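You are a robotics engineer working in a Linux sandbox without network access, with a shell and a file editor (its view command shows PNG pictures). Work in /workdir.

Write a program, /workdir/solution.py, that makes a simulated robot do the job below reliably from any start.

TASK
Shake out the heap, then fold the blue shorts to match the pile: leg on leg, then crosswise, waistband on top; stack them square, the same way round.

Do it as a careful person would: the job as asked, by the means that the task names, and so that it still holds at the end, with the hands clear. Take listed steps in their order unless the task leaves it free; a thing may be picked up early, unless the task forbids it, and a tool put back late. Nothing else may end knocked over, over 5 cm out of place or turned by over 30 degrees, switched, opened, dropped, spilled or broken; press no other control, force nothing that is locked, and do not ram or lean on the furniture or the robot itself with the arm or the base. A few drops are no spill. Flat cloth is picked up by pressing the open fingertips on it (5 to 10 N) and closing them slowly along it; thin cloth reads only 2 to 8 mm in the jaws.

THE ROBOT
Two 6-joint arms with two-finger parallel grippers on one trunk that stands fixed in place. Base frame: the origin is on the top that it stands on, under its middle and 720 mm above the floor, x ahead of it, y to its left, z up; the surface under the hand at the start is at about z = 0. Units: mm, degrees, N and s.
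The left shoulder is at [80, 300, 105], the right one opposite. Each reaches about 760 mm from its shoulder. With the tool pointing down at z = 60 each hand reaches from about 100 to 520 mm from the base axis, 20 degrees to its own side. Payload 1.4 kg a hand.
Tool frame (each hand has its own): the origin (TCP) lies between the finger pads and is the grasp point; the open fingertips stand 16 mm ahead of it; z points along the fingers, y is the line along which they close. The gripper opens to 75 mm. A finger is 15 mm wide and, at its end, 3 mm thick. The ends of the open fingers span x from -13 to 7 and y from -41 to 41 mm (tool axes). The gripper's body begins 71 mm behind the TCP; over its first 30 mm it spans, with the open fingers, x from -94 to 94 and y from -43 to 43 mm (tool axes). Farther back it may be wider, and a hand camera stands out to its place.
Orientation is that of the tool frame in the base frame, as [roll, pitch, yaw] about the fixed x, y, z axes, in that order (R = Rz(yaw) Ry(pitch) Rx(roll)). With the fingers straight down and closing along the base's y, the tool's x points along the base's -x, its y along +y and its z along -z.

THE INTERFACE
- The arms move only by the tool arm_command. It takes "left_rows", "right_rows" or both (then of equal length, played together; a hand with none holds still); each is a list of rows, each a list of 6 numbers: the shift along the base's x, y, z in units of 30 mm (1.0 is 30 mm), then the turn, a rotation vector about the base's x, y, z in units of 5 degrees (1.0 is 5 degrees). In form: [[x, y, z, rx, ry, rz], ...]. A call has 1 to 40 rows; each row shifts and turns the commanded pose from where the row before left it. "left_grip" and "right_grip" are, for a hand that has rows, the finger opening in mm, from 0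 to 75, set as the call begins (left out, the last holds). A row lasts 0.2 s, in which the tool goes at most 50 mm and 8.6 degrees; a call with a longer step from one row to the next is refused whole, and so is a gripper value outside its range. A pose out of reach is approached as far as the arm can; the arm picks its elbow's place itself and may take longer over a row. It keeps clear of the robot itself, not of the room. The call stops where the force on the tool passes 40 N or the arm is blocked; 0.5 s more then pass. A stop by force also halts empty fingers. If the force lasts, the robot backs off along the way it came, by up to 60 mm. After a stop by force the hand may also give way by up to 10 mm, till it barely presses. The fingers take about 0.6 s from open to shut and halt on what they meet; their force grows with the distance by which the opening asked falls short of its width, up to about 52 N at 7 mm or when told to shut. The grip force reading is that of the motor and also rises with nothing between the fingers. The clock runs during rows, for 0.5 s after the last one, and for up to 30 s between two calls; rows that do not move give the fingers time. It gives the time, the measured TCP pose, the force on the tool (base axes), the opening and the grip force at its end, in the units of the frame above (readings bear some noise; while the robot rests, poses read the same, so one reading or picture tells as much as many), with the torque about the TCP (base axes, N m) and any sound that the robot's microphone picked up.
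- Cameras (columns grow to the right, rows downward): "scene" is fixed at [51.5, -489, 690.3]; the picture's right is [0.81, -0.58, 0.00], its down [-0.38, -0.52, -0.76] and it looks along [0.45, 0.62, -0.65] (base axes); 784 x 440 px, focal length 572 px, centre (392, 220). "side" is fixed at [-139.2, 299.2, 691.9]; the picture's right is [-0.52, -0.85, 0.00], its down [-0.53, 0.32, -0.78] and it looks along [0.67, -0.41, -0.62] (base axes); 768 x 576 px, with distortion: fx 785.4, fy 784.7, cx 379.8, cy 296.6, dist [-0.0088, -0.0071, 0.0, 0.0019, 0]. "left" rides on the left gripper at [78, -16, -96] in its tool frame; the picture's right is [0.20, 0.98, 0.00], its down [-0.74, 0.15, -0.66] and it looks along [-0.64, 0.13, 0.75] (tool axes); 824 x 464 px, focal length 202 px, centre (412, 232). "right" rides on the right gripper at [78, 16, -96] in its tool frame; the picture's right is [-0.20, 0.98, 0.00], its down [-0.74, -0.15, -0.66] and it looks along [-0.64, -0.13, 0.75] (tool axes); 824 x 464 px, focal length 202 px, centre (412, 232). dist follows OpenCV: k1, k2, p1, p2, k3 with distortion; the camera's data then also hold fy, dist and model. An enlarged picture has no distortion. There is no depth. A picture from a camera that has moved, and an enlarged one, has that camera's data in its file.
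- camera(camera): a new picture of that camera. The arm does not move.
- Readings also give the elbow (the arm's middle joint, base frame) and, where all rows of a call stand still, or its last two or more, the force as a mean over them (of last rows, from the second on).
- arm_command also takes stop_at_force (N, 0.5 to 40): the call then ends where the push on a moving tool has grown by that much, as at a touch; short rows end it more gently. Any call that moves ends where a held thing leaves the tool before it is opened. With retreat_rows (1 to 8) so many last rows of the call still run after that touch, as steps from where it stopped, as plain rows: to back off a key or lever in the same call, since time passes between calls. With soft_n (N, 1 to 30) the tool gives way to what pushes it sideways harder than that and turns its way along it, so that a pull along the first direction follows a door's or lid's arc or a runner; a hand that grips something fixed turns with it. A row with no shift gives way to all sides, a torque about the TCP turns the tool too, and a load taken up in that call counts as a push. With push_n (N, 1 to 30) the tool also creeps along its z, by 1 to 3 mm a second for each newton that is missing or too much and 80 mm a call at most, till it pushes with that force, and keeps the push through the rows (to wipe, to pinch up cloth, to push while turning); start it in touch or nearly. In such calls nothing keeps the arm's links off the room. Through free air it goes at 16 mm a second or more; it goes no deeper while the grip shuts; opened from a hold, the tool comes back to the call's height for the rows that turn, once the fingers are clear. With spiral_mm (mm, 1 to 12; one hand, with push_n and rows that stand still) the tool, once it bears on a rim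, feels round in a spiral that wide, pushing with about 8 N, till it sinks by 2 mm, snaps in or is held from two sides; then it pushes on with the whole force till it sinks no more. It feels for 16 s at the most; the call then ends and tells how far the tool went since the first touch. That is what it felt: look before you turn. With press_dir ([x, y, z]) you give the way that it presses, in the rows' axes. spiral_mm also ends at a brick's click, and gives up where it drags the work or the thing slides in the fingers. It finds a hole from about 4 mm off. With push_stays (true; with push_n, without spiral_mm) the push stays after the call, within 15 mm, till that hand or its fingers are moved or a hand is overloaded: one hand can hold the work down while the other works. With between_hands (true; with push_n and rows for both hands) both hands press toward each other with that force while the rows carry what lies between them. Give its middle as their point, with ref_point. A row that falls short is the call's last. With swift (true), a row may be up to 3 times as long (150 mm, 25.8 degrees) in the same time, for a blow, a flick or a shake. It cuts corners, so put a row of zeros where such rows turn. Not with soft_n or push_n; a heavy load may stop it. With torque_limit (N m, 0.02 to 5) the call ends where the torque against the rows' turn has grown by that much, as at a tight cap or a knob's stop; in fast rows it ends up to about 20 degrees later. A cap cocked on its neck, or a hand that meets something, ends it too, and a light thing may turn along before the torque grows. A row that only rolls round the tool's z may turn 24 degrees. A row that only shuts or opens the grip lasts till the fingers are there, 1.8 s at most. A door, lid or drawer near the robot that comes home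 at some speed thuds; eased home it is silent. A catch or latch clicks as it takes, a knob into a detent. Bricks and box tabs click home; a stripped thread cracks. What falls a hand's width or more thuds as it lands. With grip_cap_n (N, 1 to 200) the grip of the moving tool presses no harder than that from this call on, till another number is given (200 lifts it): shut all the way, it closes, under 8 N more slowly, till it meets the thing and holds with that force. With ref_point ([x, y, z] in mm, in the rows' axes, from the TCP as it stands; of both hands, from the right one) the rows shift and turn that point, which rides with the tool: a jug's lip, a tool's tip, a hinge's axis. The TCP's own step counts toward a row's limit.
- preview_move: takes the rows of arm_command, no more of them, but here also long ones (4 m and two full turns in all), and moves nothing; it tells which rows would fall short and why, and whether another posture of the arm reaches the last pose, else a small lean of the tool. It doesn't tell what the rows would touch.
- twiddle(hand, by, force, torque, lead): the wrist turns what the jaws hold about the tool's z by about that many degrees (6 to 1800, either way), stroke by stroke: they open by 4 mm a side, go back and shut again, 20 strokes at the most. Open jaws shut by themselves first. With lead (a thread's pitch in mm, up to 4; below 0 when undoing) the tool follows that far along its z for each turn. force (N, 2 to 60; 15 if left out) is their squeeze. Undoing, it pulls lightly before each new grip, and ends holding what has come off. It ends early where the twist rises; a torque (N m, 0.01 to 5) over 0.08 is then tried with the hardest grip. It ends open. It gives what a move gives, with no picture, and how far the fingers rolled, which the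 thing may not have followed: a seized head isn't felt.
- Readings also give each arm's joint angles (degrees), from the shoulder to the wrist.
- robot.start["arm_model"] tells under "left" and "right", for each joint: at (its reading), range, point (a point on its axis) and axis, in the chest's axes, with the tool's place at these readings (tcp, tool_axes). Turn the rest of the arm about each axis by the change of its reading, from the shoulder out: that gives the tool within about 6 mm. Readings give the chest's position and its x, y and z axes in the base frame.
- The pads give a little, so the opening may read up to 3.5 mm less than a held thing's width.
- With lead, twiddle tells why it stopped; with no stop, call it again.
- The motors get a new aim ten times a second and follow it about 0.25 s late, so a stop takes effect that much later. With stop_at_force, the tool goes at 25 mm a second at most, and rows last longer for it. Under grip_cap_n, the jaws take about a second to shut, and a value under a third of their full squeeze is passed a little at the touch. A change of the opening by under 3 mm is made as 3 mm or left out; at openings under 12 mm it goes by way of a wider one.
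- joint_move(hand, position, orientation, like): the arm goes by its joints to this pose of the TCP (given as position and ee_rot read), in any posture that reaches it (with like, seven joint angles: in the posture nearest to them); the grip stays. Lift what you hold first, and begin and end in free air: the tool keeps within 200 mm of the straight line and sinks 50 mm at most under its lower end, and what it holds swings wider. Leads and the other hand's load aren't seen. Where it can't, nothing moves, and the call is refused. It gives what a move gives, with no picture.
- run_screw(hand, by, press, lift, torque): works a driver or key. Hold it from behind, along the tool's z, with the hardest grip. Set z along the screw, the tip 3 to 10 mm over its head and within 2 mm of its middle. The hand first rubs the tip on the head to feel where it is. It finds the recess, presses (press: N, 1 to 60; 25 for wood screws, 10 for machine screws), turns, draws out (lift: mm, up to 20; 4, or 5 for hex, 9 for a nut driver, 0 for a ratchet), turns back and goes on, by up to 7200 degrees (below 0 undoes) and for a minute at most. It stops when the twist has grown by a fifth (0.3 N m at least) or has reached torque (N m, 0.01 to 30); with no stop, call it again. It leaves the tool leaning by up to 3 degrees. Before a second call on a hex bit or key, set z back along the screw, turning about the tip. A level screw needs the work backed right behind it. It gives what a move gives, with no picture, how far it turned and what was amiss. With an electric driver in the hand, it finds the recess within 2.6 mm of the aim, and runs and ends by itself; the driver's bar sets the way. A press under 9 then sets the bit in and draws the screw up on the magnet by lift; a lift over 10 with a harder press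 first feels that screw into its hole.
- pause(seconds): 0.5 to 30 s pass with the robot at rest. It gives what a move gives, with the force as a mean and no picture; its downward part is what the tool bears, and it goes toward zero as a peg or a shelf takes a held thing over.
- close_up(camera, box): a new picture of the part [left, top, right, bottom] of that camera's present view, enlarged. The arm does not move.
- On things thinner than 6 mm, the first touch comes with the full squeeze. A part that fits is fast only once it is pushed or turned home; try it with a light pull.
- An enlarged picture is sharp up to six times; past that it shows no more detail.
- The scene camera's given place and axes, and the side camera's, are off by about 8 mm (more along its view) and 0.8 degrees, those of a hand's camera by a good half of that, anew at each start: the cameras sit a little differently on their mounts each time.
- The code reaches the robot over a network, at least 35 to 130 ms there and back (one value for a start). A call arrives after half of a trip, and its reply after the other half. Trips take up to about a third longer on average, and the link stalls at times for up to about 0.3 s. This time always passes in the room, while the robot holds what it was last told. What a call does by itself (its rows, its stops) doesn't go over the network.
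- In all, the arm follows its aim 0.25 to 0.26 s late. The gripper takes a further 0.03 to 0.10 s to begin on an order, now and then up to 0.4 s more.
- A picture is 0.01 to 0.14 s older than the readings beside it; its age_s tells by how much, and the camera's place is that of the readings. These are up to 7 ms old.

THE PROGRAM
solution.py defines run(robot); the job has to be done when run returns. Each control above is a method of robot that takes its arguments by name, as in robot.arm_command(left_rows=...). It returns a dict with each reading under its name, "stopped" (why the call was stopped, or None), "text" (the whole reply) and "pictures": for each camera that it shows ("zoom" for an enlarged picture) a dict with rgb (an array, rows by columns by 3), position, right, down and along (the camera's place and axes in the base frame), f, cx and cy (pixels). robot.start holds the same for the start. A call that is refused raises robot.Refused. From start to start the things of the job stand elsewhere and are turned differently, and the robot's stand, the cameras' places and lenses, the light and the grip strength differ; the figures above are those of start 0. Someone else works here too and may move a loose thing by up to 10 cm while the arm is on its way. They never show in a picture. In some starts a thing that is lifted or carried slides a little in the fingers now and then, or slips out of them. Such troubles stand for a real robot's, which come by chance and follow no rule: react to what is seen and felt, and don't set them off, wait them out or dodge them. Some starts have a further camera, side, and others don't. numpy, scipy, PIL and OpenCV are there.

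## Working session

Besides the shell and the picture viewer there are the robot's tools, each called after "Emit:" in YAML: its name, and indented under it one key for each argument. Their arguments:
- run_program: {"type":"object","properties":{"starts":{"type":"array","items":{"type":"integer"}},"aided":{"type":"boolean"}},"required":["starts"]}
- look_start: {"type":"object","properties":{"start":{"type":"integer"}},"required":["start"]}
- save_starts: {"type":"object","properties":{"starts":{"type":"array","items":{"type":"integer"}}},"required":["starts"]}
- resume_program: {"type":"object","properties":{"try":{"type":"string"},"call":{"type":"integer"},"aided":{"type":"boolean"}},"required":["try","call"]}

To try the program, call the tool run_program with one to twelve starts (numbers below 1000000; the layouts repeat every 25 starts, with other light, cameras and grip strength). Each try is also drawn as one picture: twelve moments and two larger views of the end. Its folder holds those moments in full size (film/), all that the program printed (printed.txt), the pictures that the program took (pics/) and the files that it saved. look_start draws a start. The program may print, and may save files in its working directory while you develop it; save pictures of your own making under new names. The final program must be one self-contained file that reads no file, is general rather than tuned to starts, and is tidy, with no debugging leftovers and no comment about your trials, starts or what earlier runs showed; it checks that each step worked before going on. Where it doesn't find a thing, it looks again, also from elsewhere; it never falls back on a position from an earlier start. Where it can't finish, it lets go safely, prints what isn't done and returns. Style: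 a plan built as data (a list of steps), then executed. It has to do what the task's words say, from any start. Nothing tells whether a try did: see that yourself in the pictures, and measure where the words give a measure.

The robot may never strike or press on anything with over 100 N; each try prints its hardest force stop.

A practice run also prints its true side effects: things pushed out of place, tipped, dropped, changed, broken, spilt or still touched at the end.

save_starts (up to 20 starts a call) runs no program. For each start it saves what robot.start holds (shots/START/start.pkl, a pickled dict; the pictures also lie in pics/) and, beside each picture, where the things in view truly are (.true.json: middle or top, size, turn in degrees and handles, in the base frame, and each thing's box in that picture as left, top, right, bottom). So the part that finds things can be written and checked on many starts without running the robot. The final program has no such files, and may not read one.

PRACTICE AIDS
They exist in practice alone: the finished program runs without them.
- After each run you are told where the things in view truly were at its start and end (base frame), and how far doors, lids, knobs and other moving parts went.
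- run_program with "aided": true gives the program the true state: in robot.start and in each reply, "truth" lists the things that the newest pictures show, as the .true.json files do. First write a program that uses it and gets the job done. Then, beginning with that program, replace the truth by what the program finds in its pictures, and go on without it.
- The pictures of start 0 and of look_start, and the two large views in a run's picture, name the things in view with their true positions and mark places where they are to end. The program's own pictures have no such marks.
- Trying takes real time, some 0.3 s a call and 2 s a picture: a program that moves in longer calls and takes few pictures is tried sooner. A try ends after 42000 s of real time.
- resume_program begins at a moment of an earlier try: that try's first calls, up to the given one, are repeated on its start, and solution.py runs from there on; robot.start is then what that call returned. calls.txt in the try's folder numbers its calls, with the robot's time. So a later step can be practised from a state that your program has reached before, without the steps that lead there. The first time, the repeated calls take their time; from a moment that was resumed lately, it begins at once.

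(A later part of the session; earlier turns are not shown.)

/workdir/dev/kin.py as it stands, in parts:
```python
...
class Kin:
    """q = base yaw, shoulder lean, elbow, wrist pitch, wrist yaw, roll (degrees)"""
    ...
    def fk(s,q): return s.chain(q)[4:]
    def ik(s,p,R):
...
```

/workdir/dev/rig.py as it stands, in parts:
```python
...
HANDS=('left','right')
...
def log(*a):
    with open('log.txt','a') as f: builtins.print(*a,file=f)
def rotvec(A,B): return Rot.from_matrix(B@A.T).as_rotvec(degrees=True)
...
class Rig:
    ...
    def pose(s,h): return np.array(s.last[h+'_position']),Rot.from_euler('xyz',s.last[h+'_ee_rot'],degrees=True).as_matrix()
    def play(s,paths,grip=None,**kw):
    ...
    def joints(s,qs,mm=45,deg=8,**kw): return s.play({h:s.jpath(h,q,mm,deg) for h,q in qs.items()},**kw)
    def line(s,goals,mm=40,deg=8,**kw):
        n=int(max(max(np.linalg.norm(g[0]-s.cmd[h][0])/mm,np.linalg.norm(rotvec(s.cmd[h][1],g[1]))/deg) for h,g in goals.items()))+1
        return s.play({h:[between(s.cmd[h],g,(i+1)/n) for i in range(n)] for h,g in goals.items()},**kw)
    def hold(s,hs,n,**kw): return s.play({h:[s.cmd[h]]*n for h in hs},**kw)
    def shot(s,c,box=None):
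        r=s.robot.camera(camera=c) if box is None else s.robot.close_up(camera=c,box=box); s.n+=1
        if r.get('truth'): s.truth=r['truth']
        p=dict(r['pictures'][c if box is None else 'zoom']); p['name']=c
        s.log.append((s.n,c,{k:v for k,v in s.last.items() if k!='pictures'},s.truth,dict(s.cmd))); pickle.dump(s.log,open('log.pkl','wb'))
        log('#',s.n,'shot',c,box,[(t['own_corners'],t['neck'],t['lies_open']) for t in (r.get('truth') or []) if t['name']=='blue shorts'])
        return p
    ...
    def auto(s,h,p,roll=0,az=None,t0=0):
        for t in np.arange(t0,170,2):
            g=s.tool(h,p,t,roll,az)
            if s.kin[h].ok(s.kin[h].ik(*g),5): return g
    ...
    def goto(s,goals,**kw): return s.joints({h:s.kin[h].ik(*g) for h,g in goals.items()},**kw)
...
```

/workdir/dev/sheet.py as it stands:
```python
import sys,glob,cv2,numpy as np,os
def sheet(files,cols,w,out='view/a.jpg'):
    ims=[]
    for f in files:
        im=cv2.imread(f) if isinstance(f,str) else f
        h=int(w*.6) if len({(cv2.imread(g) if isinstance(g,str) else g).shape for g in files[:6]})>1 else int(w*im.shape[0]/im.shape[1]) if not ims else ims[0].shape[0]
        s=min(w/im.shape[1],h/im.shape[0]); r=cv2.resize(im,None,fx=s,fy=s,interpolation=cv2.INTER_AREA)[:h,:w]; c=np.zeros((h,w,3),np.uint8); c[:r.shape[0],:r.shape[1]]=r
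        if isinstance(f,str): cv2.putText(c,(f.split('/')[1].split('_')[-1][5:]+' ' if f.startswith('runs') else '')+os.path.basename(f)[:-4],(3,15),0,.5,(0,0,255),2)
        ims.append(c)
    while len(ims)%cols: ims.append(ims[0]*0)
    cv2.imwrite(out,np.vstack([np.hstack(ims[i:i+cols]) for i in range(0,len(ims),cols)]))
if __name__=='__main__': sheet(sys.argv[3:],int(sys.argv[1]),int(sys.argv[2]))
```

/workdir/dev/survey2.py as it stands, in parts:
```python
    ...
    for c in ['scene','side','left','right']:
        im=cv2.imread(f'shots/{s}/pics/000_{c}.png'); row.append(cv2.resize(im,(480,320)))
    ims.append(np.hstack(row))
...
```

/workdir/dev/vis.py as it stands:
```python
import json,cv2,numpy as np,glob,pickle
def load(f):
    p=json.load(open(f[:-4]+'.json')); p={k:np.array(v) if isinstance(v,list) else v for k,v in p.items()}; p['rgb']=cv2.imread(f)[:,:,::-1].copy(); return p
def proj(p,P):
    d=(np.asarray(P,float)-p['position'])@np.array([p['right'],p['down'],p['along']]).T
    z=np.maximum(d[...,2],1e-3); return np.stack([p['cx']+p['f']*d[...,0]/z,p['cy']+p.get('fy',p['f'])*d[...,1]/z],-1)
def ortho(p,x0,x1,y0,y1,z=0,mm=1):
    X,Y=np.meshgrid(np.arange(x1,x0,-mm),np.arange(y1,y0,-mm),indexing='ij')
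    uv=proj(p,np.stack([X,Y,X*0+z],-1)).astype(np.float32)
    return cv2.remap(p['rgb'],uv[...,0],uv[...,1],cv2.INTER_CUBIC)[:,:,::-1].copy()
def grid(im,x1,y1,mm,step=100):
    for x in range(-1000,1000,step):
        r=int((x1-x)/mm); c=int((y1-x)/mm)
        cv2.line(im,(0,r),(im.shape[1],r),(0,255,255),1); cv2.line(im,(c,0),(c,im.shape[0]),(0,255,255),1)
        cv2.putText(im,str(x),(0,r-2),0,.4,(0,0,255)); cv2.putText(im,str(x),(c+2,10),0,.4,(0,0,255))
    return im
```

View /workdir/view/a.jpg

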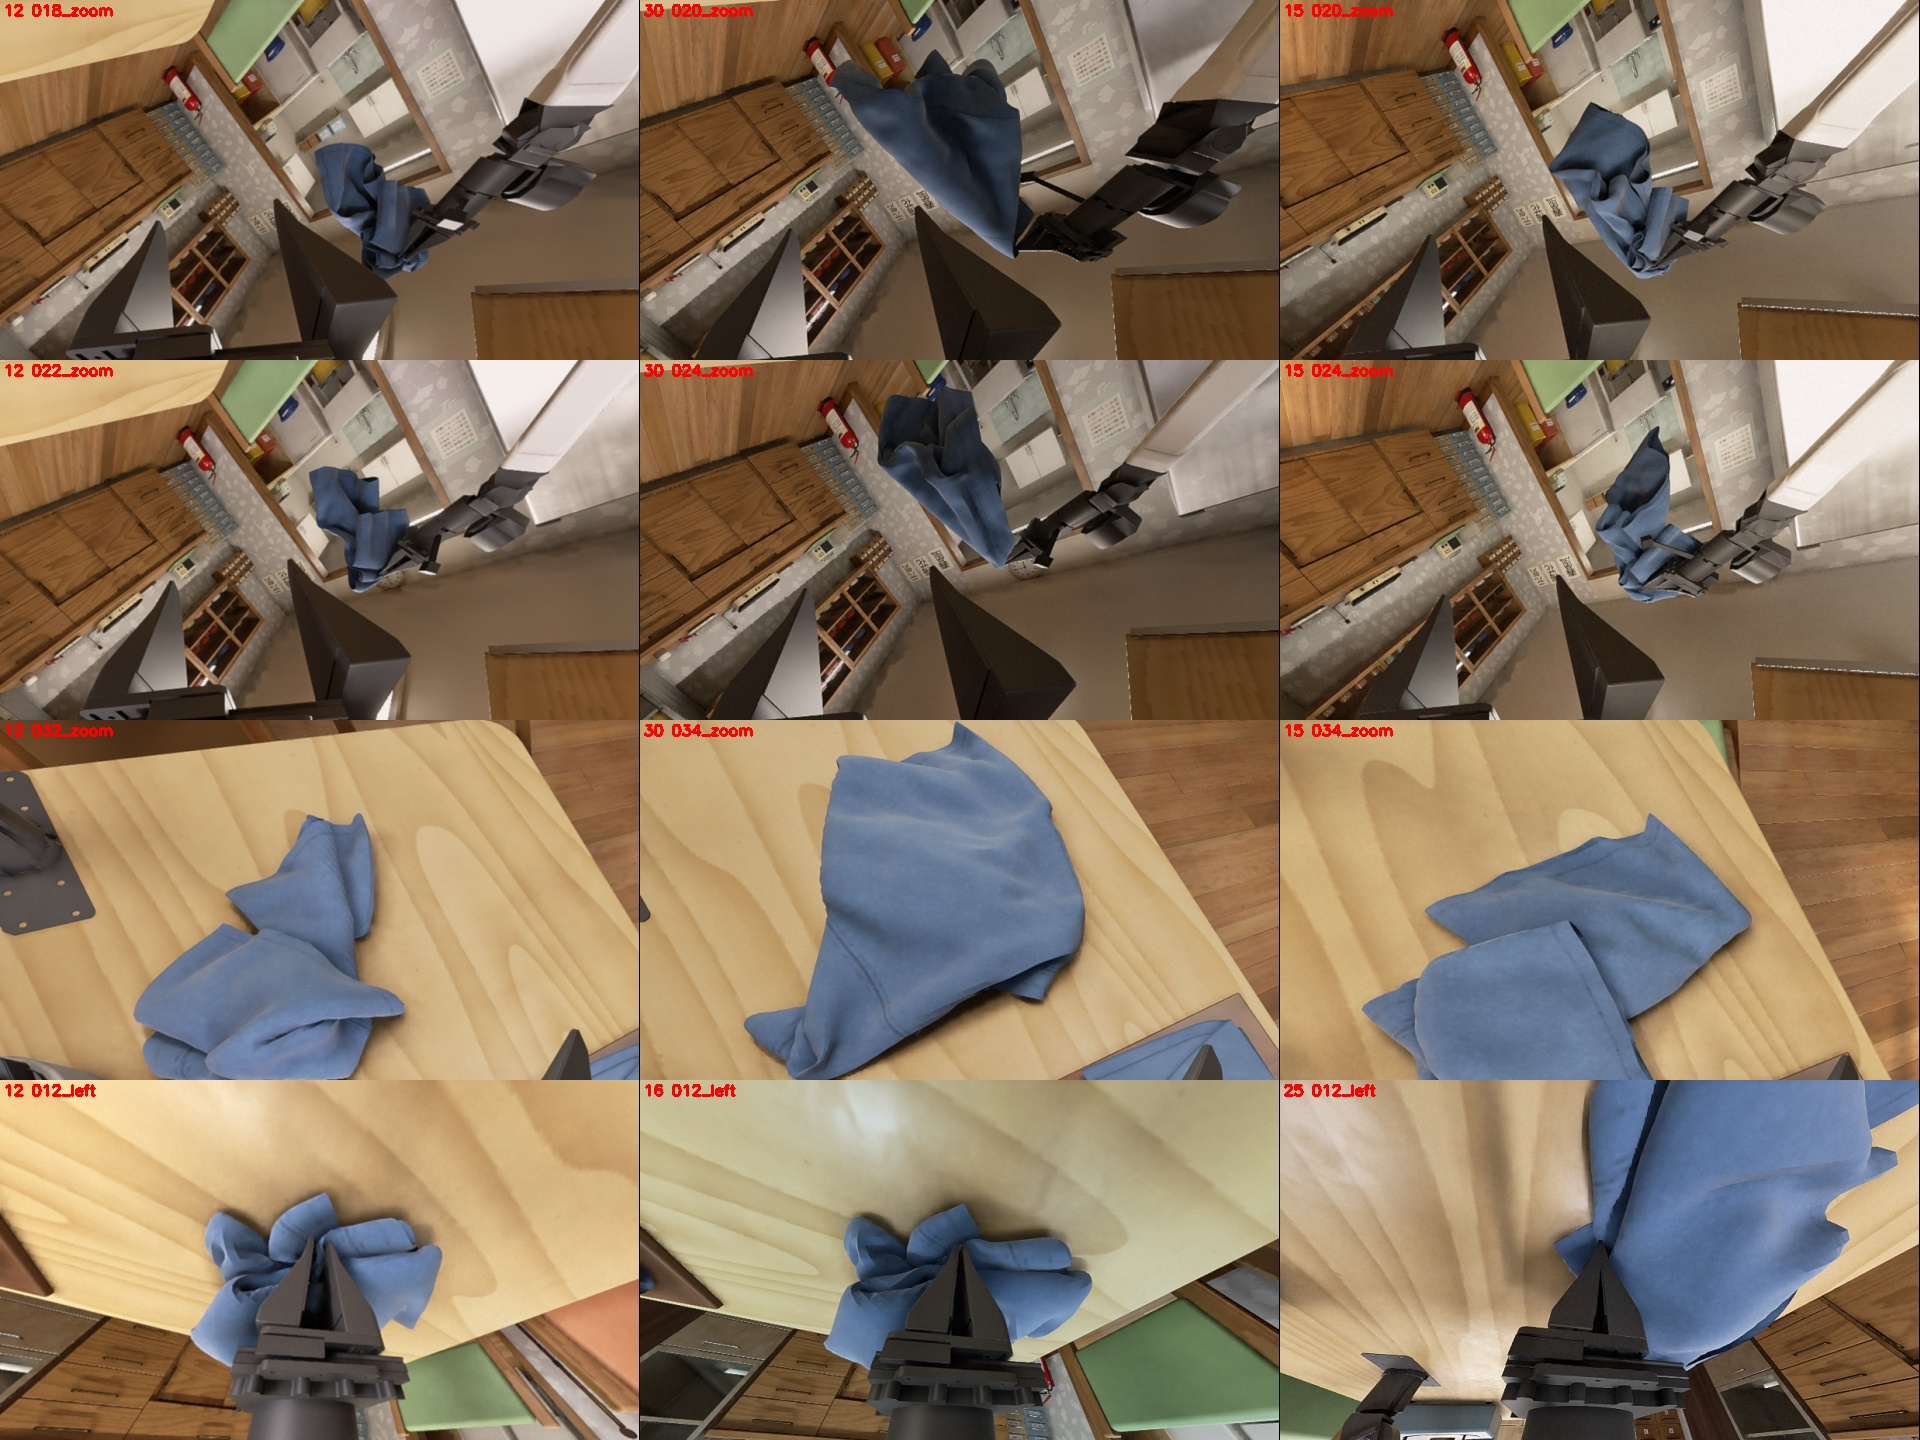

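```bash
cd /workdir; cat > dev/cal1.py <<'E'
import sys,time; sys.path.insert(0,'dev')
from vis import *; from kin import *
from scipy.optimize import least_squares
np.set_printoptions(suppress=True,precision=1,linewidth=200)
def rays(p,uv):
    d=np.c_[(uv[:,0]-p['cx'])/p['f'],(uv[:,1]-p['cy'])/p.get('fy',p['f']),np.ones(len(uv))]; return d/np.linalg.norm(d,axis=1)[:,None]
def free(p,hand):
    m=np.full(p['rgb'].shape[:2],255,np.uint8)
    if hand: cv2.fillPoly(m,[np.array([[345,180],[480,180],[625,300],[560,464],[265,464],[200,300]])],0)
    return m
sift=cv2.SIFT_create(1500,contrastThreshold=.02,edgeThreshold=12)
def feats(p,hand,P):
    uv=proj(p,P).astype(np.float32); g=np.log(p['rgb'].astype(np.float32)@np.float32([.5,.3,.2])+20)
    g=cv2.GaussianBlur(g,(0,0),.7)
    o=cv2.remap(g,uv[...,0],uv[...,1],cv2.INTER_LINEAR,borderMode=cv2.BORDER_REPLICATE); m=cv2.remap(free(p,hand),uv[...,0],uv[...,1],cv2.INTER_NEAREST)
    o=o-cv2.GaussianBlur(o,(0,0),12); o/=np.sqrt(cv2.GaussianBlur(o*o,(0,0),12))+.02
    o=np.clip(128+60*o,0,255).astype(np.uint8)
    k=sift.detect(o,cv2.erode(m,np.ones((15,15))))
    k=list({(round(a.pt[0]),round(a.pt[1])):a for a in k}.values())
    for a in k: a.angle=0
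    k,d=sift.compute(o,k)
    if not k: return None
    xy=np.float32([a.pt for a in k]); px=cv2.remap(uv,xy[None,:,0],xy[None,:,1],cv2.INTER_LINEAR)[0]
    return xy,np.sqrt(d/d.sum(1)[:,None]),rays(p,px),o
def match(a,b,gate):
    if a is None or b is None: return np.zeros((0,3)),np.zeros((0,3))
    D=2-2*a[1]@b[1].T; D[np.linalg.norm(a[0][:,None]-b[0][None],axis=2)>gate]=.9
    j=D.argmin(1); s=np.partition(D,1,axis=1); ok=(D.argmin(0)[j]==np.arange(len(j)))&(s[:,0]<.6*s[:,1])&(s[:,0]<.2)
    return a[2][ok],b[2][j[ok]]
run=sys.argv[1]
fs=sorted(glob.glob(run+'/pics/*.png')); fs=[f for f in fs if 'zoom' not in f and int(f.split('/')[-1][:3])<=25]
X,Y=np.meshgrid(np.arange(-300,800,2.),np.arange(-900,600,2.),indexing='ij'); G=np.stack([X,Y,X*0],-1)
az,el=np.meshgrid(np.radians(np.arange(-180,180,.22)),np.radians(np.arange(-55,45,.22))); S=np.stack([np.cos(az)*np.cos(el),np.sin(az)*np.cos(el),np.sin(el)],-1)*1e6
V=[]
for f in fs:
    p=load(f); p['name']=f.split('_')[-1][:-4]; hand=p['name'] in('left','right'); p['T']=feats(p,hand,G); p['S']=feats(p,hand,S); p['A']=np.array([p['right'],p['down'],p['along']]).T; p['f_']=f.split('/')[-1]; V.append(p)
M={'T':[], 'S':[]}
for i in range(len(V)):
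    for j in range(i):
        for k,g in (('T',45),('S',110)):
            a,b=match(V[i][k],V[j][k],g)
            if len(a)>5: M[k].append((np.full(len(a),i),np.full(len(a),j),a,b))
M={k:[np.concatenate(x) for x in zip(*v)] for k,v in M.items()}
for p in V: p.pop('T'); p.pop('S'); p.pop('rgb')
pickle.dump((V,M),open(run+'/matches.pkl','wb'))
print({k:len(v[0]) for k,v in M.items()})
E
cat > dev/cal2.py <<'E'
import sys,time; sys.path.insert(0,'dev')
from vis import *; from kin import *
np.set_printoptions(suppress=True,precision=1,linewidth=200)
run=sys.argv[1]; V,M=pickle.load(open(run+'/matches.pkl','rb'))
def mount(h):
    s=1 if h=='left' else -1; A=Rot.from_matrix(np.array([[.2*s,.98,0],[-.74,.15*s,-.66],[-.64,.13*s,.75]]).T).as_matrix(); return np.array([78,-16*s,-96.]),A
def resid(C,A):
    i,j,a,b=M['T']; a=np.einsum('nij,nj->ni',A[i],a); b=np.einsum('nij,nj->ni',A[j],b)
    ta=-C[i,2]/a[:,2]; tb=-C[j,2]/b[:,2]; rt=(C[i]+a*ta[:,None]-C[j]-b*tb[:,None])[:,:2]/(np.hypot(ta,tb)*.003)[:,None]
    i,j,a,b=M['S']; a=np.einsum('nij,nj->ni',A[i],a); b=np.einsum('nij,nj->ni',A[j],b); t=C[i]-C[j]+1e-3
    n=np.cross(t,a); rs=(n*b).sum(1)/(np.linalg.norm(n,axis=1)+np.linalg.norm(np.cross(t,b),axis=1)+20)*2/.002
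    return rt,rs
def solve(poses,x,scales):
    for sc in scales:
        rt,rs=resid(*poses(x)); w=np.r_[np.repeat(1/(1+(rt**2).sum(1)/sc**2),2),1/(1+rs**2/sc**2)]
        f=lambda x:np.concatenate([r.ravel() for r in resid(*poses(x))])*w
        r=f(x); J=np.array([(f(x+e*1e-3)-r)/1e-3 for e in np.eye(len(x))]).T
        x=x-np.linalg.solve(J.T@J+np.eye(len(x)),J.T@r+x)
    return x
C0=np.array([p['position'] for p in V]); A0=np.array([p['A'] for p in V])
def freep(x):
    x=x.reshape(-1,6); sg=np.array([3 if p['name'] in('left','right') else .5 for p in V])[:,None]
    return C0+x[:,:3]*8,Rot.from_rotvec(x[:,3:]*sg,degrees=True).as_matrix()@A0
def report(C,A):
    rt,rs=resid(C,A); rt=np.linalg.norm(rt,axis=1)
    for n,p in enumerate(V):
        mt=(M['T'][0]==n)|(M['T'][1]==n); ms=(M['S'][0]==n)|(M['S'][1]==n); ex=''
        if p['name'] in('left','right'):
            c,B=mount(p['name']); k=Kin(p['name']); R0=A0[n]@B.T; R=A[n]@B.T; q0=k.ik(C0[n]-R0@c,R0); q=k.ik(C[n]-R@c,R)
            ex=f'dtcp {C[n]-R@c-C0[n]+R0@c} q {q0.round()} dq {q-q0}'
        print(p['f_'][:-4],(rt[mt]<1.5).sum(),mt.sum(),(abs(rs[ms])<1.5).sum(),ms.sum(),C[n]-C0[n],Rot.from_matrix(A[n]@A0[n].T).as_rotvec(degrees=True),ex)
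    print('inl',(rt<1).sum(),(abs(rs)<1).sum())
if __name__=='__main__':
    x=solve(freep,np.zeros(6*len(V)),[40,30,20,15,10,7,5,3,3,2,2,2,1.5,1.5]); report(*freep(x))
E
for s in 25 15; do time python3 dev/cal1.py runs/005_start$s; python3 dev/cal2.py runs/005_start$s | sed 's/  */ /g' | sort -t_ -k2.1,2.3 -s; done
```

```text
{'T': 5367, 'S': 3163}
inl 1949 1884
000_left 5 60 35 95 [-0.6 0.7 -4.2] [-0.5 -0.4 -0.8] dtcp [ 0.2 -1.1 -3.8] q [-1. 25. 77. 79. 1. -1.] dq [-0. -0.4 1.3 -1.3 0.5 0.7]
002_left 48 253 93 188 [-5.1 -0. 1. ] [-0.3 -0.1 -1. ] dtcp [-4.7 -2.2 1.2] q [-0. 1. 75. 80. 1. -1.] dq [-0.2 -1. 0.7 0.1 0.6 0.6]
006_left 237 569 390 584 [-9.4 -1.7 5.2] [ 0.7 -0.3 0.1] dtcp [-9.1 -1.2 4.6] q [ 23. -22. 57. 81. 23. 104.] dq [ 1.3 -0.1 -2.2 2.2 0.8 1.1]
009_left 265 695 467 672 [-8.8 0.5 4.7] [ 0.9 -0.2 0.3] dtcp [-8.3 1. 3.4] q [ 23. -11. 49. 82. 38. 94.] dq [ 1.1 -0.1 -1.8 2.2 0.3 1.3]
013_left 80 334 520 713 [-10.9 1.6 -4.6] [ 0.2 -1.3 -1. ] dtcp [-9.1 -0.1 -2.1] q [-24. -21. 53. 82. -3. -86.] dq [-1.7 -2.8 3.4 -1.7 -0.9 0.4]
016_left 197 610 369 558 [-10.4 -0.5 -2.3] [ 0.2 -1.4 -0.3] dtcp [-7.7 -0.3 -0.9] q [ 25. 4. 60. 82. 51. -93.] dq [ 0.8 -2.5 3.7 -1.8 0.9 1. ]
019_left 249 651 66 146 [-7.3 0.2 -0.8] [ 0.6 -1.3 -0.7] dtcp [-4.3 1.4 -0.5] q [ 65. -16. 89. 82. 37. -108.] dq [ 2. -0.4 1.2 -0.3 2. 2.5]
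000_right 172 372 66 98 [4.8 5.4 1.5] [-0.1 1.7 -0.4] dtcp [ 1.7 4.7 -0.6] q [ 1. 26. 74. 81. -1. 1.] dq [ 0.7 2.2 -2.7 2.2 0. 1.1]
003_right 220 712 98 164 [1.8 7.2 1.3] [ 0.2 1.9 -0.4] dtcp [-0.2 6.7 -2.3] q [ 0. 0. 74. 81. -1. 1.] dq [ 1.3 1.6 -1.5 1.7 0.4 1.6]
007_right 178 567 350 529 [ -1.2 2.7 -16.6] [ 1.2 1.9 -0.6] dtcp [ -2. 2.6 -18.5] q [ -14. -18. 48. 83. -4. -107.] dq [ 2.2 -3.2 6.7 -1.5 2.2 1.8]
010_right 243 645 349 491 [ -2.6 3.4 -12. ] [ 1. 2.2 -0.4] dtcp [ -2.1 2.9 -13.1] q [-22. -11. 48. 83. -37. -95.] dq [ 1.2 -1.7 3.8 -0.4 1.4 1.2]
014_right 80 505 436 587 [ 6.3 -1.8 -5.5] [-0.1 1.5 -0.4] dtcp [ 4.5 -2.5 -7.8] q [ 4. -15. 44. 83. -0. 87.] dq [-1.2 -0.1 1.8 -0.2 -0.7 -0.3]
017_right 298 597 376 519 [10.1 -7.4 -3. ] [ 1.1 1.9 -0.6] dtcp [ 6.6 -5.8 -4.7] q [-26. 5. 60. 82. -52. 92.] dq [-0.4 2. -1.5 1.3 -0.1 0.5]
020_right 268 760 49 94 [ -1. -13.6 -8.1] [ 2.9 -0.1 -0.5] dtcp [-1. -7.4 -9.1] q [-69. -9. 79. 83. -37. 105.] dq [-1.2 1.7 0.6 0.6 -1.3 -0.2]
000_scene 677 844 110 110 [11.7 -0.6 5.7] [ 0.1 -0.4 -0.3] 
023_scene 744 1048 110 110 [11.7 -0.6 5.7] [ 0.1 -0.4 -0.3] 
000_side 373 727 239 289 [ 5.5 2.3 -4.4] [-0.3 0.5 -0.1] 
024_side 442 785 293 379 [ 5.4 2.4 -4.2] [-0.3 0.5 -0.1] 
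{'T': 4864, 'S': 2975}
inl 2085 1860
000_left 5 55 56 103 [ 3.2 0.4 -10. ] [-2.4 -2.6 2.1] dtcp [ 7. -0.8 -7. ] q [-1. 25. 77. 79. 1. -1.] dq [ 1.2 -1.1 2.7 -4.3 2.4 -0.9]
002_left 33 150 114 204 [ 1.9 -10.4 2.5] [-2.8 -2.4 0.9] dtcp [ 3.8 -11.2 6.3] q [-1. 1. 75. 79. 0. -1.] dq [-0.7 -0.9 0.1 -1.6 1.8 -2.7]
006_left 241 626 394 561 [-1.6 -0.3 -1.7] [-1.8 -2.7 -0.9] dtcp [-1.7 -2.5 5.2] q [ 23. -22. 57. 82. 23. 104.] dq [ 3. -1.6 2. -2.6 4.7 -1. ]
009_left 242 648 436 617 [-2.2 1.1 -2.1] [-1.8 -2. -0.6] dtcp [-3.3 0.2 3.8] q [ 24. -11. 49. 82. 38. 95.] dq [ 2.7 -1.9 3. -2.6 4.1 -0.8]
013_left 108 267 463 616 [-5.2 -4.6 9.1] [-3. -1.3 -1.2] dtcp [-3.1 -9.4 9.2] q [-24. -21. 53. 83. -3. -86.] dq [-3.1 -0.7 0.9 -2.5 -0.8 -2.8]
016_left 257 611 346 497 [-3.7 7. 5.8] [-2. -1.9 0.2] dtcp [-0.1 3.4 7.9] q [ 25. 4. 61. 81. 52. -93.] dq [ 1.1 -0.6 1.1 -2.2 2.6 -1.2]
020_left 224 581 87 150 [-7.1 8.7 10.5] [-0.3 -3.8 0.8] dtcp [ 1. 8.2 11.3] q [ 65. -17. 89. 82. 37. -107.] dq [ 2.1 0.5 -0.4 -1.6 3.8 -0.5]
000_right 154 357 77 131 [-2.7 -1. 3.2] [-1. -0. 5.5] dtcp [-1.5 4.7 3.4] q [ 1. 26. 74. 81. -1. 1.] dq [ 1.8 -0.2 -0.4 0.7 1. -3.7]
003_right 97 343 98 193 [-5.6 -0.6 -2.3] [-3.1 0. 4.6] dtcp [-4.7 5.5 -1.7] q [ 0. 0. 74. 81. -1. 1.] dq [ 2.6 -1.1 1.5 -0.3 1.9 -3.1]
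007_right 102 390 350 492 [ 2.2 -0.6 2.2] [-4.6 1.4 1.2] dtcp [-0.2 -2.3 -5.3] q [ -12. -18. 49. 82. -3. -107.] dq [-0.9 -2.2 4.5 -1.7 -0.1 -5.3]
010_right 206 602 314 458 [ 3.2 -3.7 -0.6] [-5. -0.9 1.1] dtcp [ 1.3 -3.1 -8.4] q [-22. -11. 48. 83. -38. -95.] dq [ 0.2 -3.1 6.7 -3.2 1.3 -5.3]
014_right 73 285 433 576 [ -1.7 11.2 -12.9] [-5.3 -0.3 0.7] dtcp [-0.6 8.5 -5.7] q [ 4. -16. 44. 82. -1. 87.] dq [ 8.6 -0.3 1. -0.4 9.2 -2.1]
017_right 239 537 311 473 [-3.7 11.7 -5.7] [-4.2 -2.3 1.9] dtcp [ 0.7 5.7 -3.6] q [-25. 4. 62. 81. -52. 93.] dq [ 1.4 -0.3 0.2 -1.2 2.1 -3.1]
021_right 255 616 73 121 [ 7.1 16.2 -3.3] [-3.3 1.8 3.3] dtcp [ 4.9 9.6 -2. ] q [-70. -9. 79. 82. -37. 104.] dq [ 2.4 -0.7 0.1 -0.3 2.1 -2.7]
000_scene 551 705 217 217 [ 6.2 -10.9 -6.3] [ 0.1 -0.1 0.2] 
024_scene 739 1035 217 217 [ 6.1 -10.8 -6.4] [ 0.1 -0.1 0.2] 
000_side 719 943 162 162 [ 1.8 -6.7 -4.3] [-0.1 -0.5 -0.3] 
025_side 723 977 162 162 [ 1.9 -6.6 -4.2] [-0.1 -0.5 -0.3] 
real	0m15.332s
user	0m20.861s
sys	0m1.432s

real	0m17.367s
user	0m25.131s
sys	0m1.331s
```

```bash
cd /workdir; grep -E "real=" runs/006_start12/log.txt | tail -6 | cut -c1-40; cat > dev/m.py <<'E'
import sys; sys.path.insert(0,'dev')
from vis import *; from sheet import sheet
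ims=[]
fs=[]
for s in range(40):
    for c in ('scene','side'):
        p=load(f'shots/{s}/pics/000_{c}.png'); t=[t for t in json.load(open(f'shots/{s}/pics/000_{c}.true.json'))['things'] if t['name']=='blue shorts' and 'box' in t]
        if not t: continue
        t=t[0]; b=t['box']; cr=p['rgb'][b[1]:b[3],b[0]:b[2]].astype(int); fr=(cr[...,2]>cr[...,0]+20).mean()
        if b[3]>=p['rgb'].shape[0]-1 or fr<.55: continue
        oc=np.array(t['own_corners']); v=oc[1]-oc[0]; d=p['position']-t['centre']
        fs.append(((np.degrees(np.arctan2(d[1],d[0])-np.arctan2(v[1],v[0]))+90)%360,s,c,p,t))
fs.sort(key=lambda a:a[0]); last=-99
for a,s,c,p,t in fs:
    if a-last<15: continue
    last=a; b=t['box']; cx,cy=(b[0]+b[2])/2,(b[1]+b[3])/2; k=400/max(b[2]-b[0],b[3]-b[1])/1.15
    Mx=np.array([[k,0,200-k*cx],[0,k,200-k*cy]]); im=cv2.warpAffine(p['rgb'][:,:,::-1],Mx,(400,400),flags=cv2.INTER_CUBIC)
    for i,q in enumerate(t['own_corners']+[t['neck']]):
        u=Mx@np.r_[proj(p,q),1]; cv2.circle(im,(int(u[0]),int(u[1])),3,(0,255,255),-1); cv2.putText(im,str(i),(int(u[0])+4,int(u[1])),0,.5,(0,255,255))
    cv2.putText(im,f'{s} {c} {a:.0f}',(5,15),0,.5,(0,0,255),2); ims.append(im)
sheet(ims[:12],4,400)
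E
python3 dev/m.py
```

```text
#21 t=27.5 real=835 {'swift': True} grip
#22 t=28.9 real=868 {} grip 75  []
#23 t=29.9 real=892 {} grip None  []
#24 t=32.5 real=904 {'swift': True} grip
#30 t=34.7 real=914 {} grip None  []
#31 t=36.3 real=917 {} grip None  []
```

View /workdir/view/a.jpg

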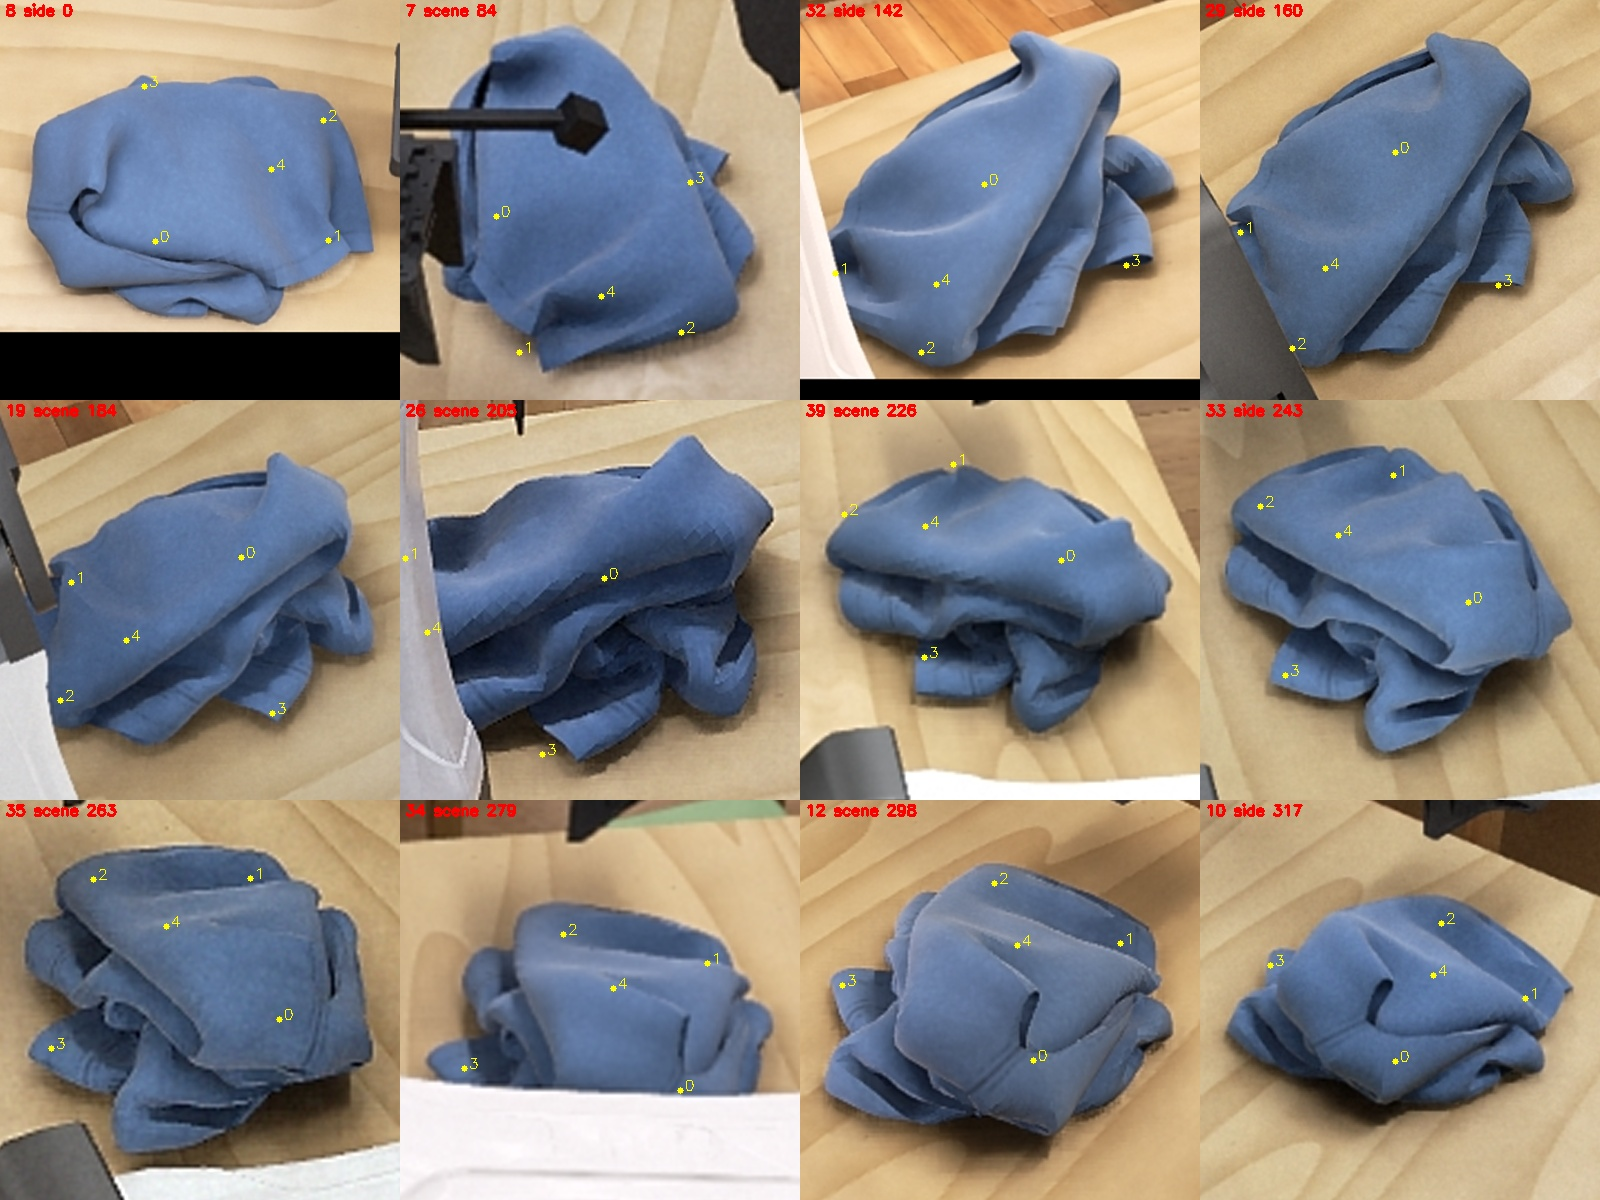

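```bash
cd /workdir; cat > solution.py <<'E'
import sys,os; sys.path.insert(0,'/workdir/dev')
from rig import *
def run(robot):
    r=Rig(robot); D=[]; rng=np.random.default_rng(0)
    def rec(tag): D.append((tag,{k:v for k,v in r.last.items() if k!='pictures'},dict(r.cmd))); pickle.dump(D,open('D.pkl','wb'))
    for h in HANDS:
        g=r.kin[h].fk([0,0,75,80,0,0]); r.last=robot.joint_move(hand=h,position=list(g[0]),orientation=list(Rot.from_matrix(g[1]).as_euler('xyz',degrees=True))); r.cmd[h]=g; log('jm',r.last['time_s'])
    for i in range(8):
        r.joints({h:np.array([0,0,75,60,0,0])+rng.uniform(-1,1,6)*[15,15,15,20,40,70] for h in HANDS},mm=110,deg=20,swift=True); rec('move')
        r.hold(HANDS,3); rec('hold')
    r.hold(HANDS,15); rec('hold')
    r.joints({'right':[-10,-11,80,60,-65,-10]})
    for P in ([150,60],[130,-100],[40,-170]):
        h='left'; R=r.auto(h,P+[60])[1]; G=lambda z:(np.array(P+[z],float),R)
        r.goto({h:r.auto(h,P+[200])}); r.line({h:G(40)}); rec('above'); r.shot(h)
        for z in (25,15,5,-5,-15):
            r.play({h:[G(z)]*3}); rec('press')
        r.shot(h)
        r.hold([h],1,grip=0); rec('shut'); r.shot(h)
        r.line({h:G(40)}); r.hold([h],3); rec('up'); r.shot(h); r.hold([h],1,grip=75)
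    r.line({h:G(16)}); r.hold([h],3,push_n=6); rec('pushn'); r.line({h:G(60)}); r.hold([h],3); rec('up')
E
```

```text
(no output)
```

Emit:
run_program:
  starts: [10]
  aided: true

```text
start 10: the program crashed; ended at 61 s after 54 calls; force stops 0; side effects: none; picture: runs/007_start10/film.png
truly, at the start (base frame, mm): blue shorts middle [437.0, 148.0, 34.0], its own corners (two of the hem, then the upper outer ends) [[476.0, 123.0, 1.0], [512.0, 248.0, 1.0], [414.0, 283.0, 5.0], [339.0, 153.0, 2.0]], the middle of its top edge [443.0, 226.0, 1.0], 18% lying open; folded shorts middle [450.0, -295.0, 34.0], turned 93.0 degrees; folded shorts middle [469.0, -293.0, 18.0], turned 90.0 degrees; clothes board middle [454.0, -298.0, 5.0], turned 92.0 degrees
truly, at the end (base frame, mm): blue shorts middle [437.0, 148.0, 34.0], its own corners (two of the hem, then the upper outer ends) [[476.0, 123.0, 1.0], [512.0, 248.0, 1.0], [414.0, 283.0, 5.0], [339.0, 153.0, 2.0]], the middle of its top edge [443.0, 226.0, 1.0], 18% lying open; folded shorts middle [450.0, -295.0, 34.0], turned 93.0 degrees; folded shorts middle [469.0, -293.0, 18.0], turned 90.0 degrees; clothes board middle [454.0, -298.0, 5.0], turned 92.0 degrees
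Traceback (most recent call last):
  File "solution.py", line 17, in run
    r.play({h:[G(z)]*3}); rec('press')
    ~~~~~~^^^^^^^^^^^^^^
  File "/workdir/dev/rig.py", line 24, in play
    r=s.last=s.robot.arm_command(**a); s.n+=1
             ~~~~~~~~~~~~~~~~~~~^^^^^
Refused: row 1 steps farther than a row can; nothing moved
```

Emit:
run_program:
  starts: [23]
  aided: true

```text
start 23: the program crashed; ended at 66 s after 54 calls; force stops 0; side effects: none; picture: runs/008_start23/film.png
truly, at the start (base frame, mm): blue shorts middle [423.0, 211.0, 34.0], its own corners (two of the hem, then the upper outer ends) [[469.0, 217.0, 1.0], [414.0, 335.0, 1.0], [318.0, 297.0, 5.0], [347.0, 150.0, 2.0]], the middle of its top edge [377.0, 274.0, 1.0], 18% lying open; folded shorts middle [439.0, -284.0, 34.0], turned 90.0 degrees; folded shorts middle [459.0, -283.0, 18.0], turned 87.0 degrees; clothes board middle [443.0, -288.0, 5.0], turned 89.0 degrees; clay pot middle [450.0, -680.0, 43.0], turned 90.0 degrees
truly, at the end (base frame, mm): blue shorts middle [423.0, 211.0, 34.0], its own corners (two of the hem, then the upper outer ends) [[469.0, 217.0, 1.0], [414.0, 335.0, 1.0], [318.0, 297.0, 5.0], [347.0, 150.0, 2.0]], the middle of its top edge [377.0, 274.0, 1.0], 18% lying open; folded shorts middle [439.0, -284.0, 34.0], turned 90.0 degrees; folded shorts middle [459.0, -283.0, 18.0], turned 87.0 degrees; clothes board middle [443.0, -288.0, 5.0], turned 89.0 degrees; table gas stove middle [80.0, -620.0, 50.0], turned -90.0 degrees
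Traceback (most recent call last):
  File "solution.py", line 17, in run
    r.play({h:[G(z)]*3}); rec('press')
    ~~~~~~^^^^^^^^^^^^^^
  File "/workdir/dev/rig.py", line 24, in play
    r=s.last=s.robot.arm_command(**a); s.n+=1
             ~~~~~~~~~~~~~~~~~~~^^^^^
Refused: row 1 steps farther than a row can; nothing moved
```

```bash
cd /workdir; for d in runs/00[78]*; do echo $d $(stat -c %y $d/solution.py | cut -c12-19) $(stat -c %y $d/log.txt | cut -c12-19); done; cat > dev/m.py <<'E'
import sys,pickle,glob; sys.path.insert(0,'dev')
from rig import *
def jac(k,q):
    p,R=k.fk(q); J=[]
    for e in np.eye(6):
        p2,R2=k.fk(q+e*.01); J.append(np.r_[(p2-p)/1000/np.radians(.01),rotvec(R,R2)/.01])
    return np.array(J).T
for f in glob.glob('runs/00[78]*/D.pkl'):
    D=pickle.load(open(f,'rb')); A=[];B=[]
    for tag,l,cmd in D:
        for h in HANDS:
            k=Kin(h); pose=np.array(l[h+'_position']),Rot.from_euler('xyz',l[h+'_ee_rot'],degrees=True).as_matrix()
            q=k.ik(*pose); qc=k.ik(*cmd[h]); tau=jac(k,q).T@np.r_[l[h+'_wrist_force'],l[h+'_moment']]
            if h=='left' and f.startswith('runs/007'): print(tag,l['time_s'],'z',cmd[h][0][2].round(),'e',pose[0]-cmd[h][0],'dq',q-qc,'F',l[h+'_wrist_force'])
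            if tag in('hold','press'): A.append(np.radians(q-qc)); B.append(tau)
    A=np.array(A);B=np.array(B); print('K',(A*B).sum(0)/(A*A).sum(0),'corr',[round(np.corrcoef(A[:,i],B[:,i])[0,1],2) for i in range(6)])
E
python3 dev/m.py | sed 's/  */ /g; s/np.float64//g'
```

```text
runs/007_start10 06:32:26 06:35:21
runs/008_start23 06:36:05 06:38:50
K [ 0.1 47.3 51.5 5.6 1.7 2.8] corr [(-0.05), (0.69), (0.82), (0.53), (0.19), (0.6)]
move 3.7 z 514.0 e [ 1. -1. -25.6] dq [-1.1 -0.4 2.5 2.1 -2.6 -3.4] F [-0.3, -0.1, -0.5]
hold 4.9 z 514.0 e [ 1.5 -3. -17.2] dq [-1. -0.6 2.5 0.8 -1.4 -0.6] F [-1.0, -0.5, -1.5]
move 7.0 z 376.0 e [ 7.8 -0. 3.9] dq [-0.7 1.1 -1.1 -1.1 -1. 0.5] F [0.2, -0.3, 0.8]
hold 8.1 z 376.0 e [ 7.7 -0. 3.8] dq [-0.7 1. -1. -1.1 -1. 0.4] F [1.7, -0.6, 2.3]
move 9.5 z 202.0 e [ 6.6 -1.7 5.7] dq [ 0.2 -0.5 -0.6 -1.4 0.8 -1. ] F [0.6, 0.9, 0.1]
hold 10.7 z 202.0 e [ 5.2 -0.6 5.3] dq [ 0.2 -0.5 -0.6 -1.1 0.5 -0.7] F [0.6, 0.3, 1.5]
move 11.8 z 150.0 e [-17.5 1.3 -5. ] dq [ 0.3 -0.6 1. 3. 1.4 4.3] F [-0.8, 0.7, -0.9]
hold 13.0 z 150.0 e [-8.9 0.5 -2.8] dq [ 0.2 -0.6 1. 1.1 0.5 0.4] F [-1.2, 0.5, -0.4]
move 14.4 z 238.0 e [ -2.3 0.7 -11.9] dq [-0.4 1. -0.1 1.8 -1.4 0.8] F [-0.5, 0.5, -2.5]
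hold 15.5 z 238.0 e [ -1.3 -0.1 -10.2] dq [-0.4 1. -0.2 1.4 -1. 0.4] F [-0.8, -0.3, -1.7]
move 17.5 z 420.0 e [ 5. -9.1 -0.8] dq [-1. -0.1 0.9 -1.5 0.6 -1.8] F [-0.4, 0.5, -1.5]
hold 18.7 z 420.0 e [ 3.8 -6.1 -0.5] dq [-1. -0.1 0.9 -1.3 -0.2 -0.9] F [-0.8, 0.1, -1.7]
move 20.4 z 217.0 e [-4.5 -1.2 2.1] dq [-0.5 -0.5 -0. 0.8 -0.8 -1.1] F [1.3, -0.3, 0.7]
hold 21.5 z 217.0 e [-4. -1.5 2.3] dq [-0.4 -0.6 0.1 0.6 -0.6 -0.7] F [-0.9, -0.4, 0.2]
move 22.7 z 226.0 e [18.2 -7.7 -5.8] dq [ 0.1 1.7 -1.6 -2.2 4.1 3.7] F [1.2, 0.5, 1.0]
hold 23.9 z 226.0 e [10.2 -2.1 -4.1] dq [ 0.1 1.5 -1.1 -1.1 1.1 0.7] F [1.7, 0.1, 0.6]
hold 27.4 z 226.0 e [10. -2.1 -4.2] dq [ 0.1 1.5 -1.2 -1. 1.2 0.7] F [2.0, 0.2, 1.2]
above 35.6 z 40.0 e [-1. 4.9 6.9] dq [-0.4 -1. -0.4 2. -0.8 0. ] F [0.0, -0.7, 0.5]
press 36.8 z 25.0 e [ 1. -1. 6.3] dq [-0.4 -1.1 -0.4 0.6 -0.8 -0. ] F [0.7, -0.3, 1.8]
press 38.0 z 15.0 e [ 1.1 -2. 6.9] dq [-0.4 -1.1 -0.6 0.7 -0.8 -0.1] F [-0.8, 0.2, 1.1]
press 39.1 z 5.0 e [ 1.2 -2.1 14.4] dq [-0.4 -1.9 -1.4 2.3 -0.8 -0.1] F [-1.6, -1.9, 11.4]
press 40.3 z -5.0 e [ 1.1 -2.2 24. ] dq [-0.4 -3. -2.6 4.5 -0.8 -0.1] F [-1.5, -1.7, 18.7]
press 41.5 z -15.0 e [ 0.6 -1.4 32.4] dq [-0.5 -4.1 -3.4 6.5 -0.9 -0.3] F [-2.7, -1.5, 24.5]
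shut 42.7 z -15.0 e [ 4.9 -3. 33. ] dq [-0.1 -4.2 -3.5 6. -1.4 0.2] F [0.3, -0.3, 24.0]
up 44.9 z 40.0 e [ 0.1 5.6 -7.4] dq [ 0. 0.9 1. -0.4 -0.6 0.4] F [-0.1, 0.1, -0.3]
above 49.5 z 40.0 e [0.6 3.3 8.3] dq [-0.1 -1.4 0.4 0.7 -0.6 0.1] F [-0.7, 0.1, -0.5]
press 50.8 z 25.0 e [ 1.4 -1.4 11.7] dq [-0.1 -1.7 0.1 0.1 -0.6 0.1] F [0.2, 0.0, 0.1]
press 52.0 z 15.0 e [ 1.3 -1.8 12.9] dq [-0.1 -1.8 -0.2 0.4 -0.6 0.1] F [-0.6, -0.9, 0.5]
press 52.7 z 23.0 e [0. 0. 0.] dq [0. 0. 0. 0. 0. 0.] F [-0.1, 0.0, 3.7]
press 53.5 z 23.0 e [0. 0. 0.] dq [0. 0. 0. 0. 0. 0.] F [0.5, -0.6, 5.7]
press 54.2 z 23.0 e [0. 0. 0.] dq [0. 0. 0. 0. 0. 0.] F [0.2, -0.2, 4.8]
shut 55.5 z 23.0 e [ 1.4 -0.1 -0.4] dq [ 0. -0. 0.1 -0.2 -0.4 0.1] F [-0.3, -0.1, 4.9]
up 57.7 z 40.0 e [ -0.1 2.5 -10.1] dq [-0. 0.1 2.3 -1.9 -0.1 0.3] F [-0.4, 2.9, -0.8]
above 61.1 z 120.0 e [0. 0. 0.] dq [0. 0. 0. 0. 0. 0.] F [1.2, -1.4, 0.2]
K [ 4. 44.9 56.1 8.6 1.1 3.2] corr [(0.07), (0.69), (0.82), (0.58), (0.13), (0.72)]
```

```bash
cd /workdir; grep -E "reach|STOP" runs/007*/log.txt runs/008*/log.txt runs/006*/log.txt | cut -c1-330; python3 dev/sheet.py 4 480 $(ls runs/007*/pics/*left.png | tail -9 | head -8)
```

```text
runs/007_start10/log.txt:#39 t=52.7 real=154 {} grip None  ["left hand out of reach, approached as far as the arm can: row 1 (row 1: the arm would meet the robot's body; short by 4.0 mm and 0.0 degrees)"]
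runs/007_start10/log.txt:#40 t=53.5 real=155 {} grip None  ["left hand out of reach, approached as far as the arm can: row 1 (row 1: the arm would meet the robot's body; short by 28.0 mm and 2.0 degrees)"]
runs/007_start10/log.txt:#41 t=54.2 real=157 {} grip None  ["left hand out of reach, approached as far as the arm can: row 1 (row 1: the arm would meet the robot's body; short by 37.0 mm and 2.0 degrees)"]
runs/007_start10/log.txt:#49 t=60.4 real=171 {} grip None  ['left hand out of reach, approached as far as the arm can: row 4 (row 4: the arm would meet the other arm; short by 21.0 mm and 3.0 degrees)']
runs/007_start10/log.txt:#50 t=61.1 real=173 {} grip None  ['left hand out of reach, approached as far as the arm can: row 1 (row 1: the arm would meet the other arm; short by 28.0 mm and 2.0 degrees)']
runs/008_start23/log.txt:#40 t=57.1 real=136 {} grip None  ["left hand out of reach, approached as far as the arm can: row 1 (row 1: the arm would meet the robot's body; short by 10.0 mm and 0.0 degrees)"]
runs/008_start23/log.txt:#41 t=58.0 real=139 {} grip None  ["left hand out of reach, approached as far as the arm can: row 1 (row 1: the arm would meet the robot's body; short by 39.0 mm and 1.0 degrees)"]
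runs/008_start23/log.txt:#49 t=64.6 real=160 {} grip None  ['left hand out of reach, approached as far as the arm can: row 5 (row 5: the arm would meet the other arm; short by 39.0 mm and 6.0 degrees)']
runs/008_start23/log.txt:#50 t=65.4 real=163 {} grip None  ['left hand out of reach, approached as far as the arm can: row 1 (row 1: the arm would meet the other arm; short by 33.0 mm and 4.0 degrees)']
runs/006_start16/log.txt:#13 t=17.6 real=489 {'swift': True} grip None  ['left hand out of reach, approached as far as the arm can: row 1 (row 1: joint 3 at its end (1 is at the shoulder); short by 75.0 mm and 0.0 degrees)']
runs/006_start16/log.txt:#17 t=19.3 real=548 {'swift': True} grip None  ['left hand out of reach, approached as far as the arm can: row 4 (row 4: the arm is stretched; short by 13.0 mm and 11.0 degrees)']
runs/006_start16/log.txt:#24 t=28.2 real=763 {'swift': True} grip None  ['left hand out of reach, approached as far as the arm can: row 6 (row 6: joint 4 at its end (1 is at the shoulder); short by 37.0 mm and 5.0 degrees)']
```

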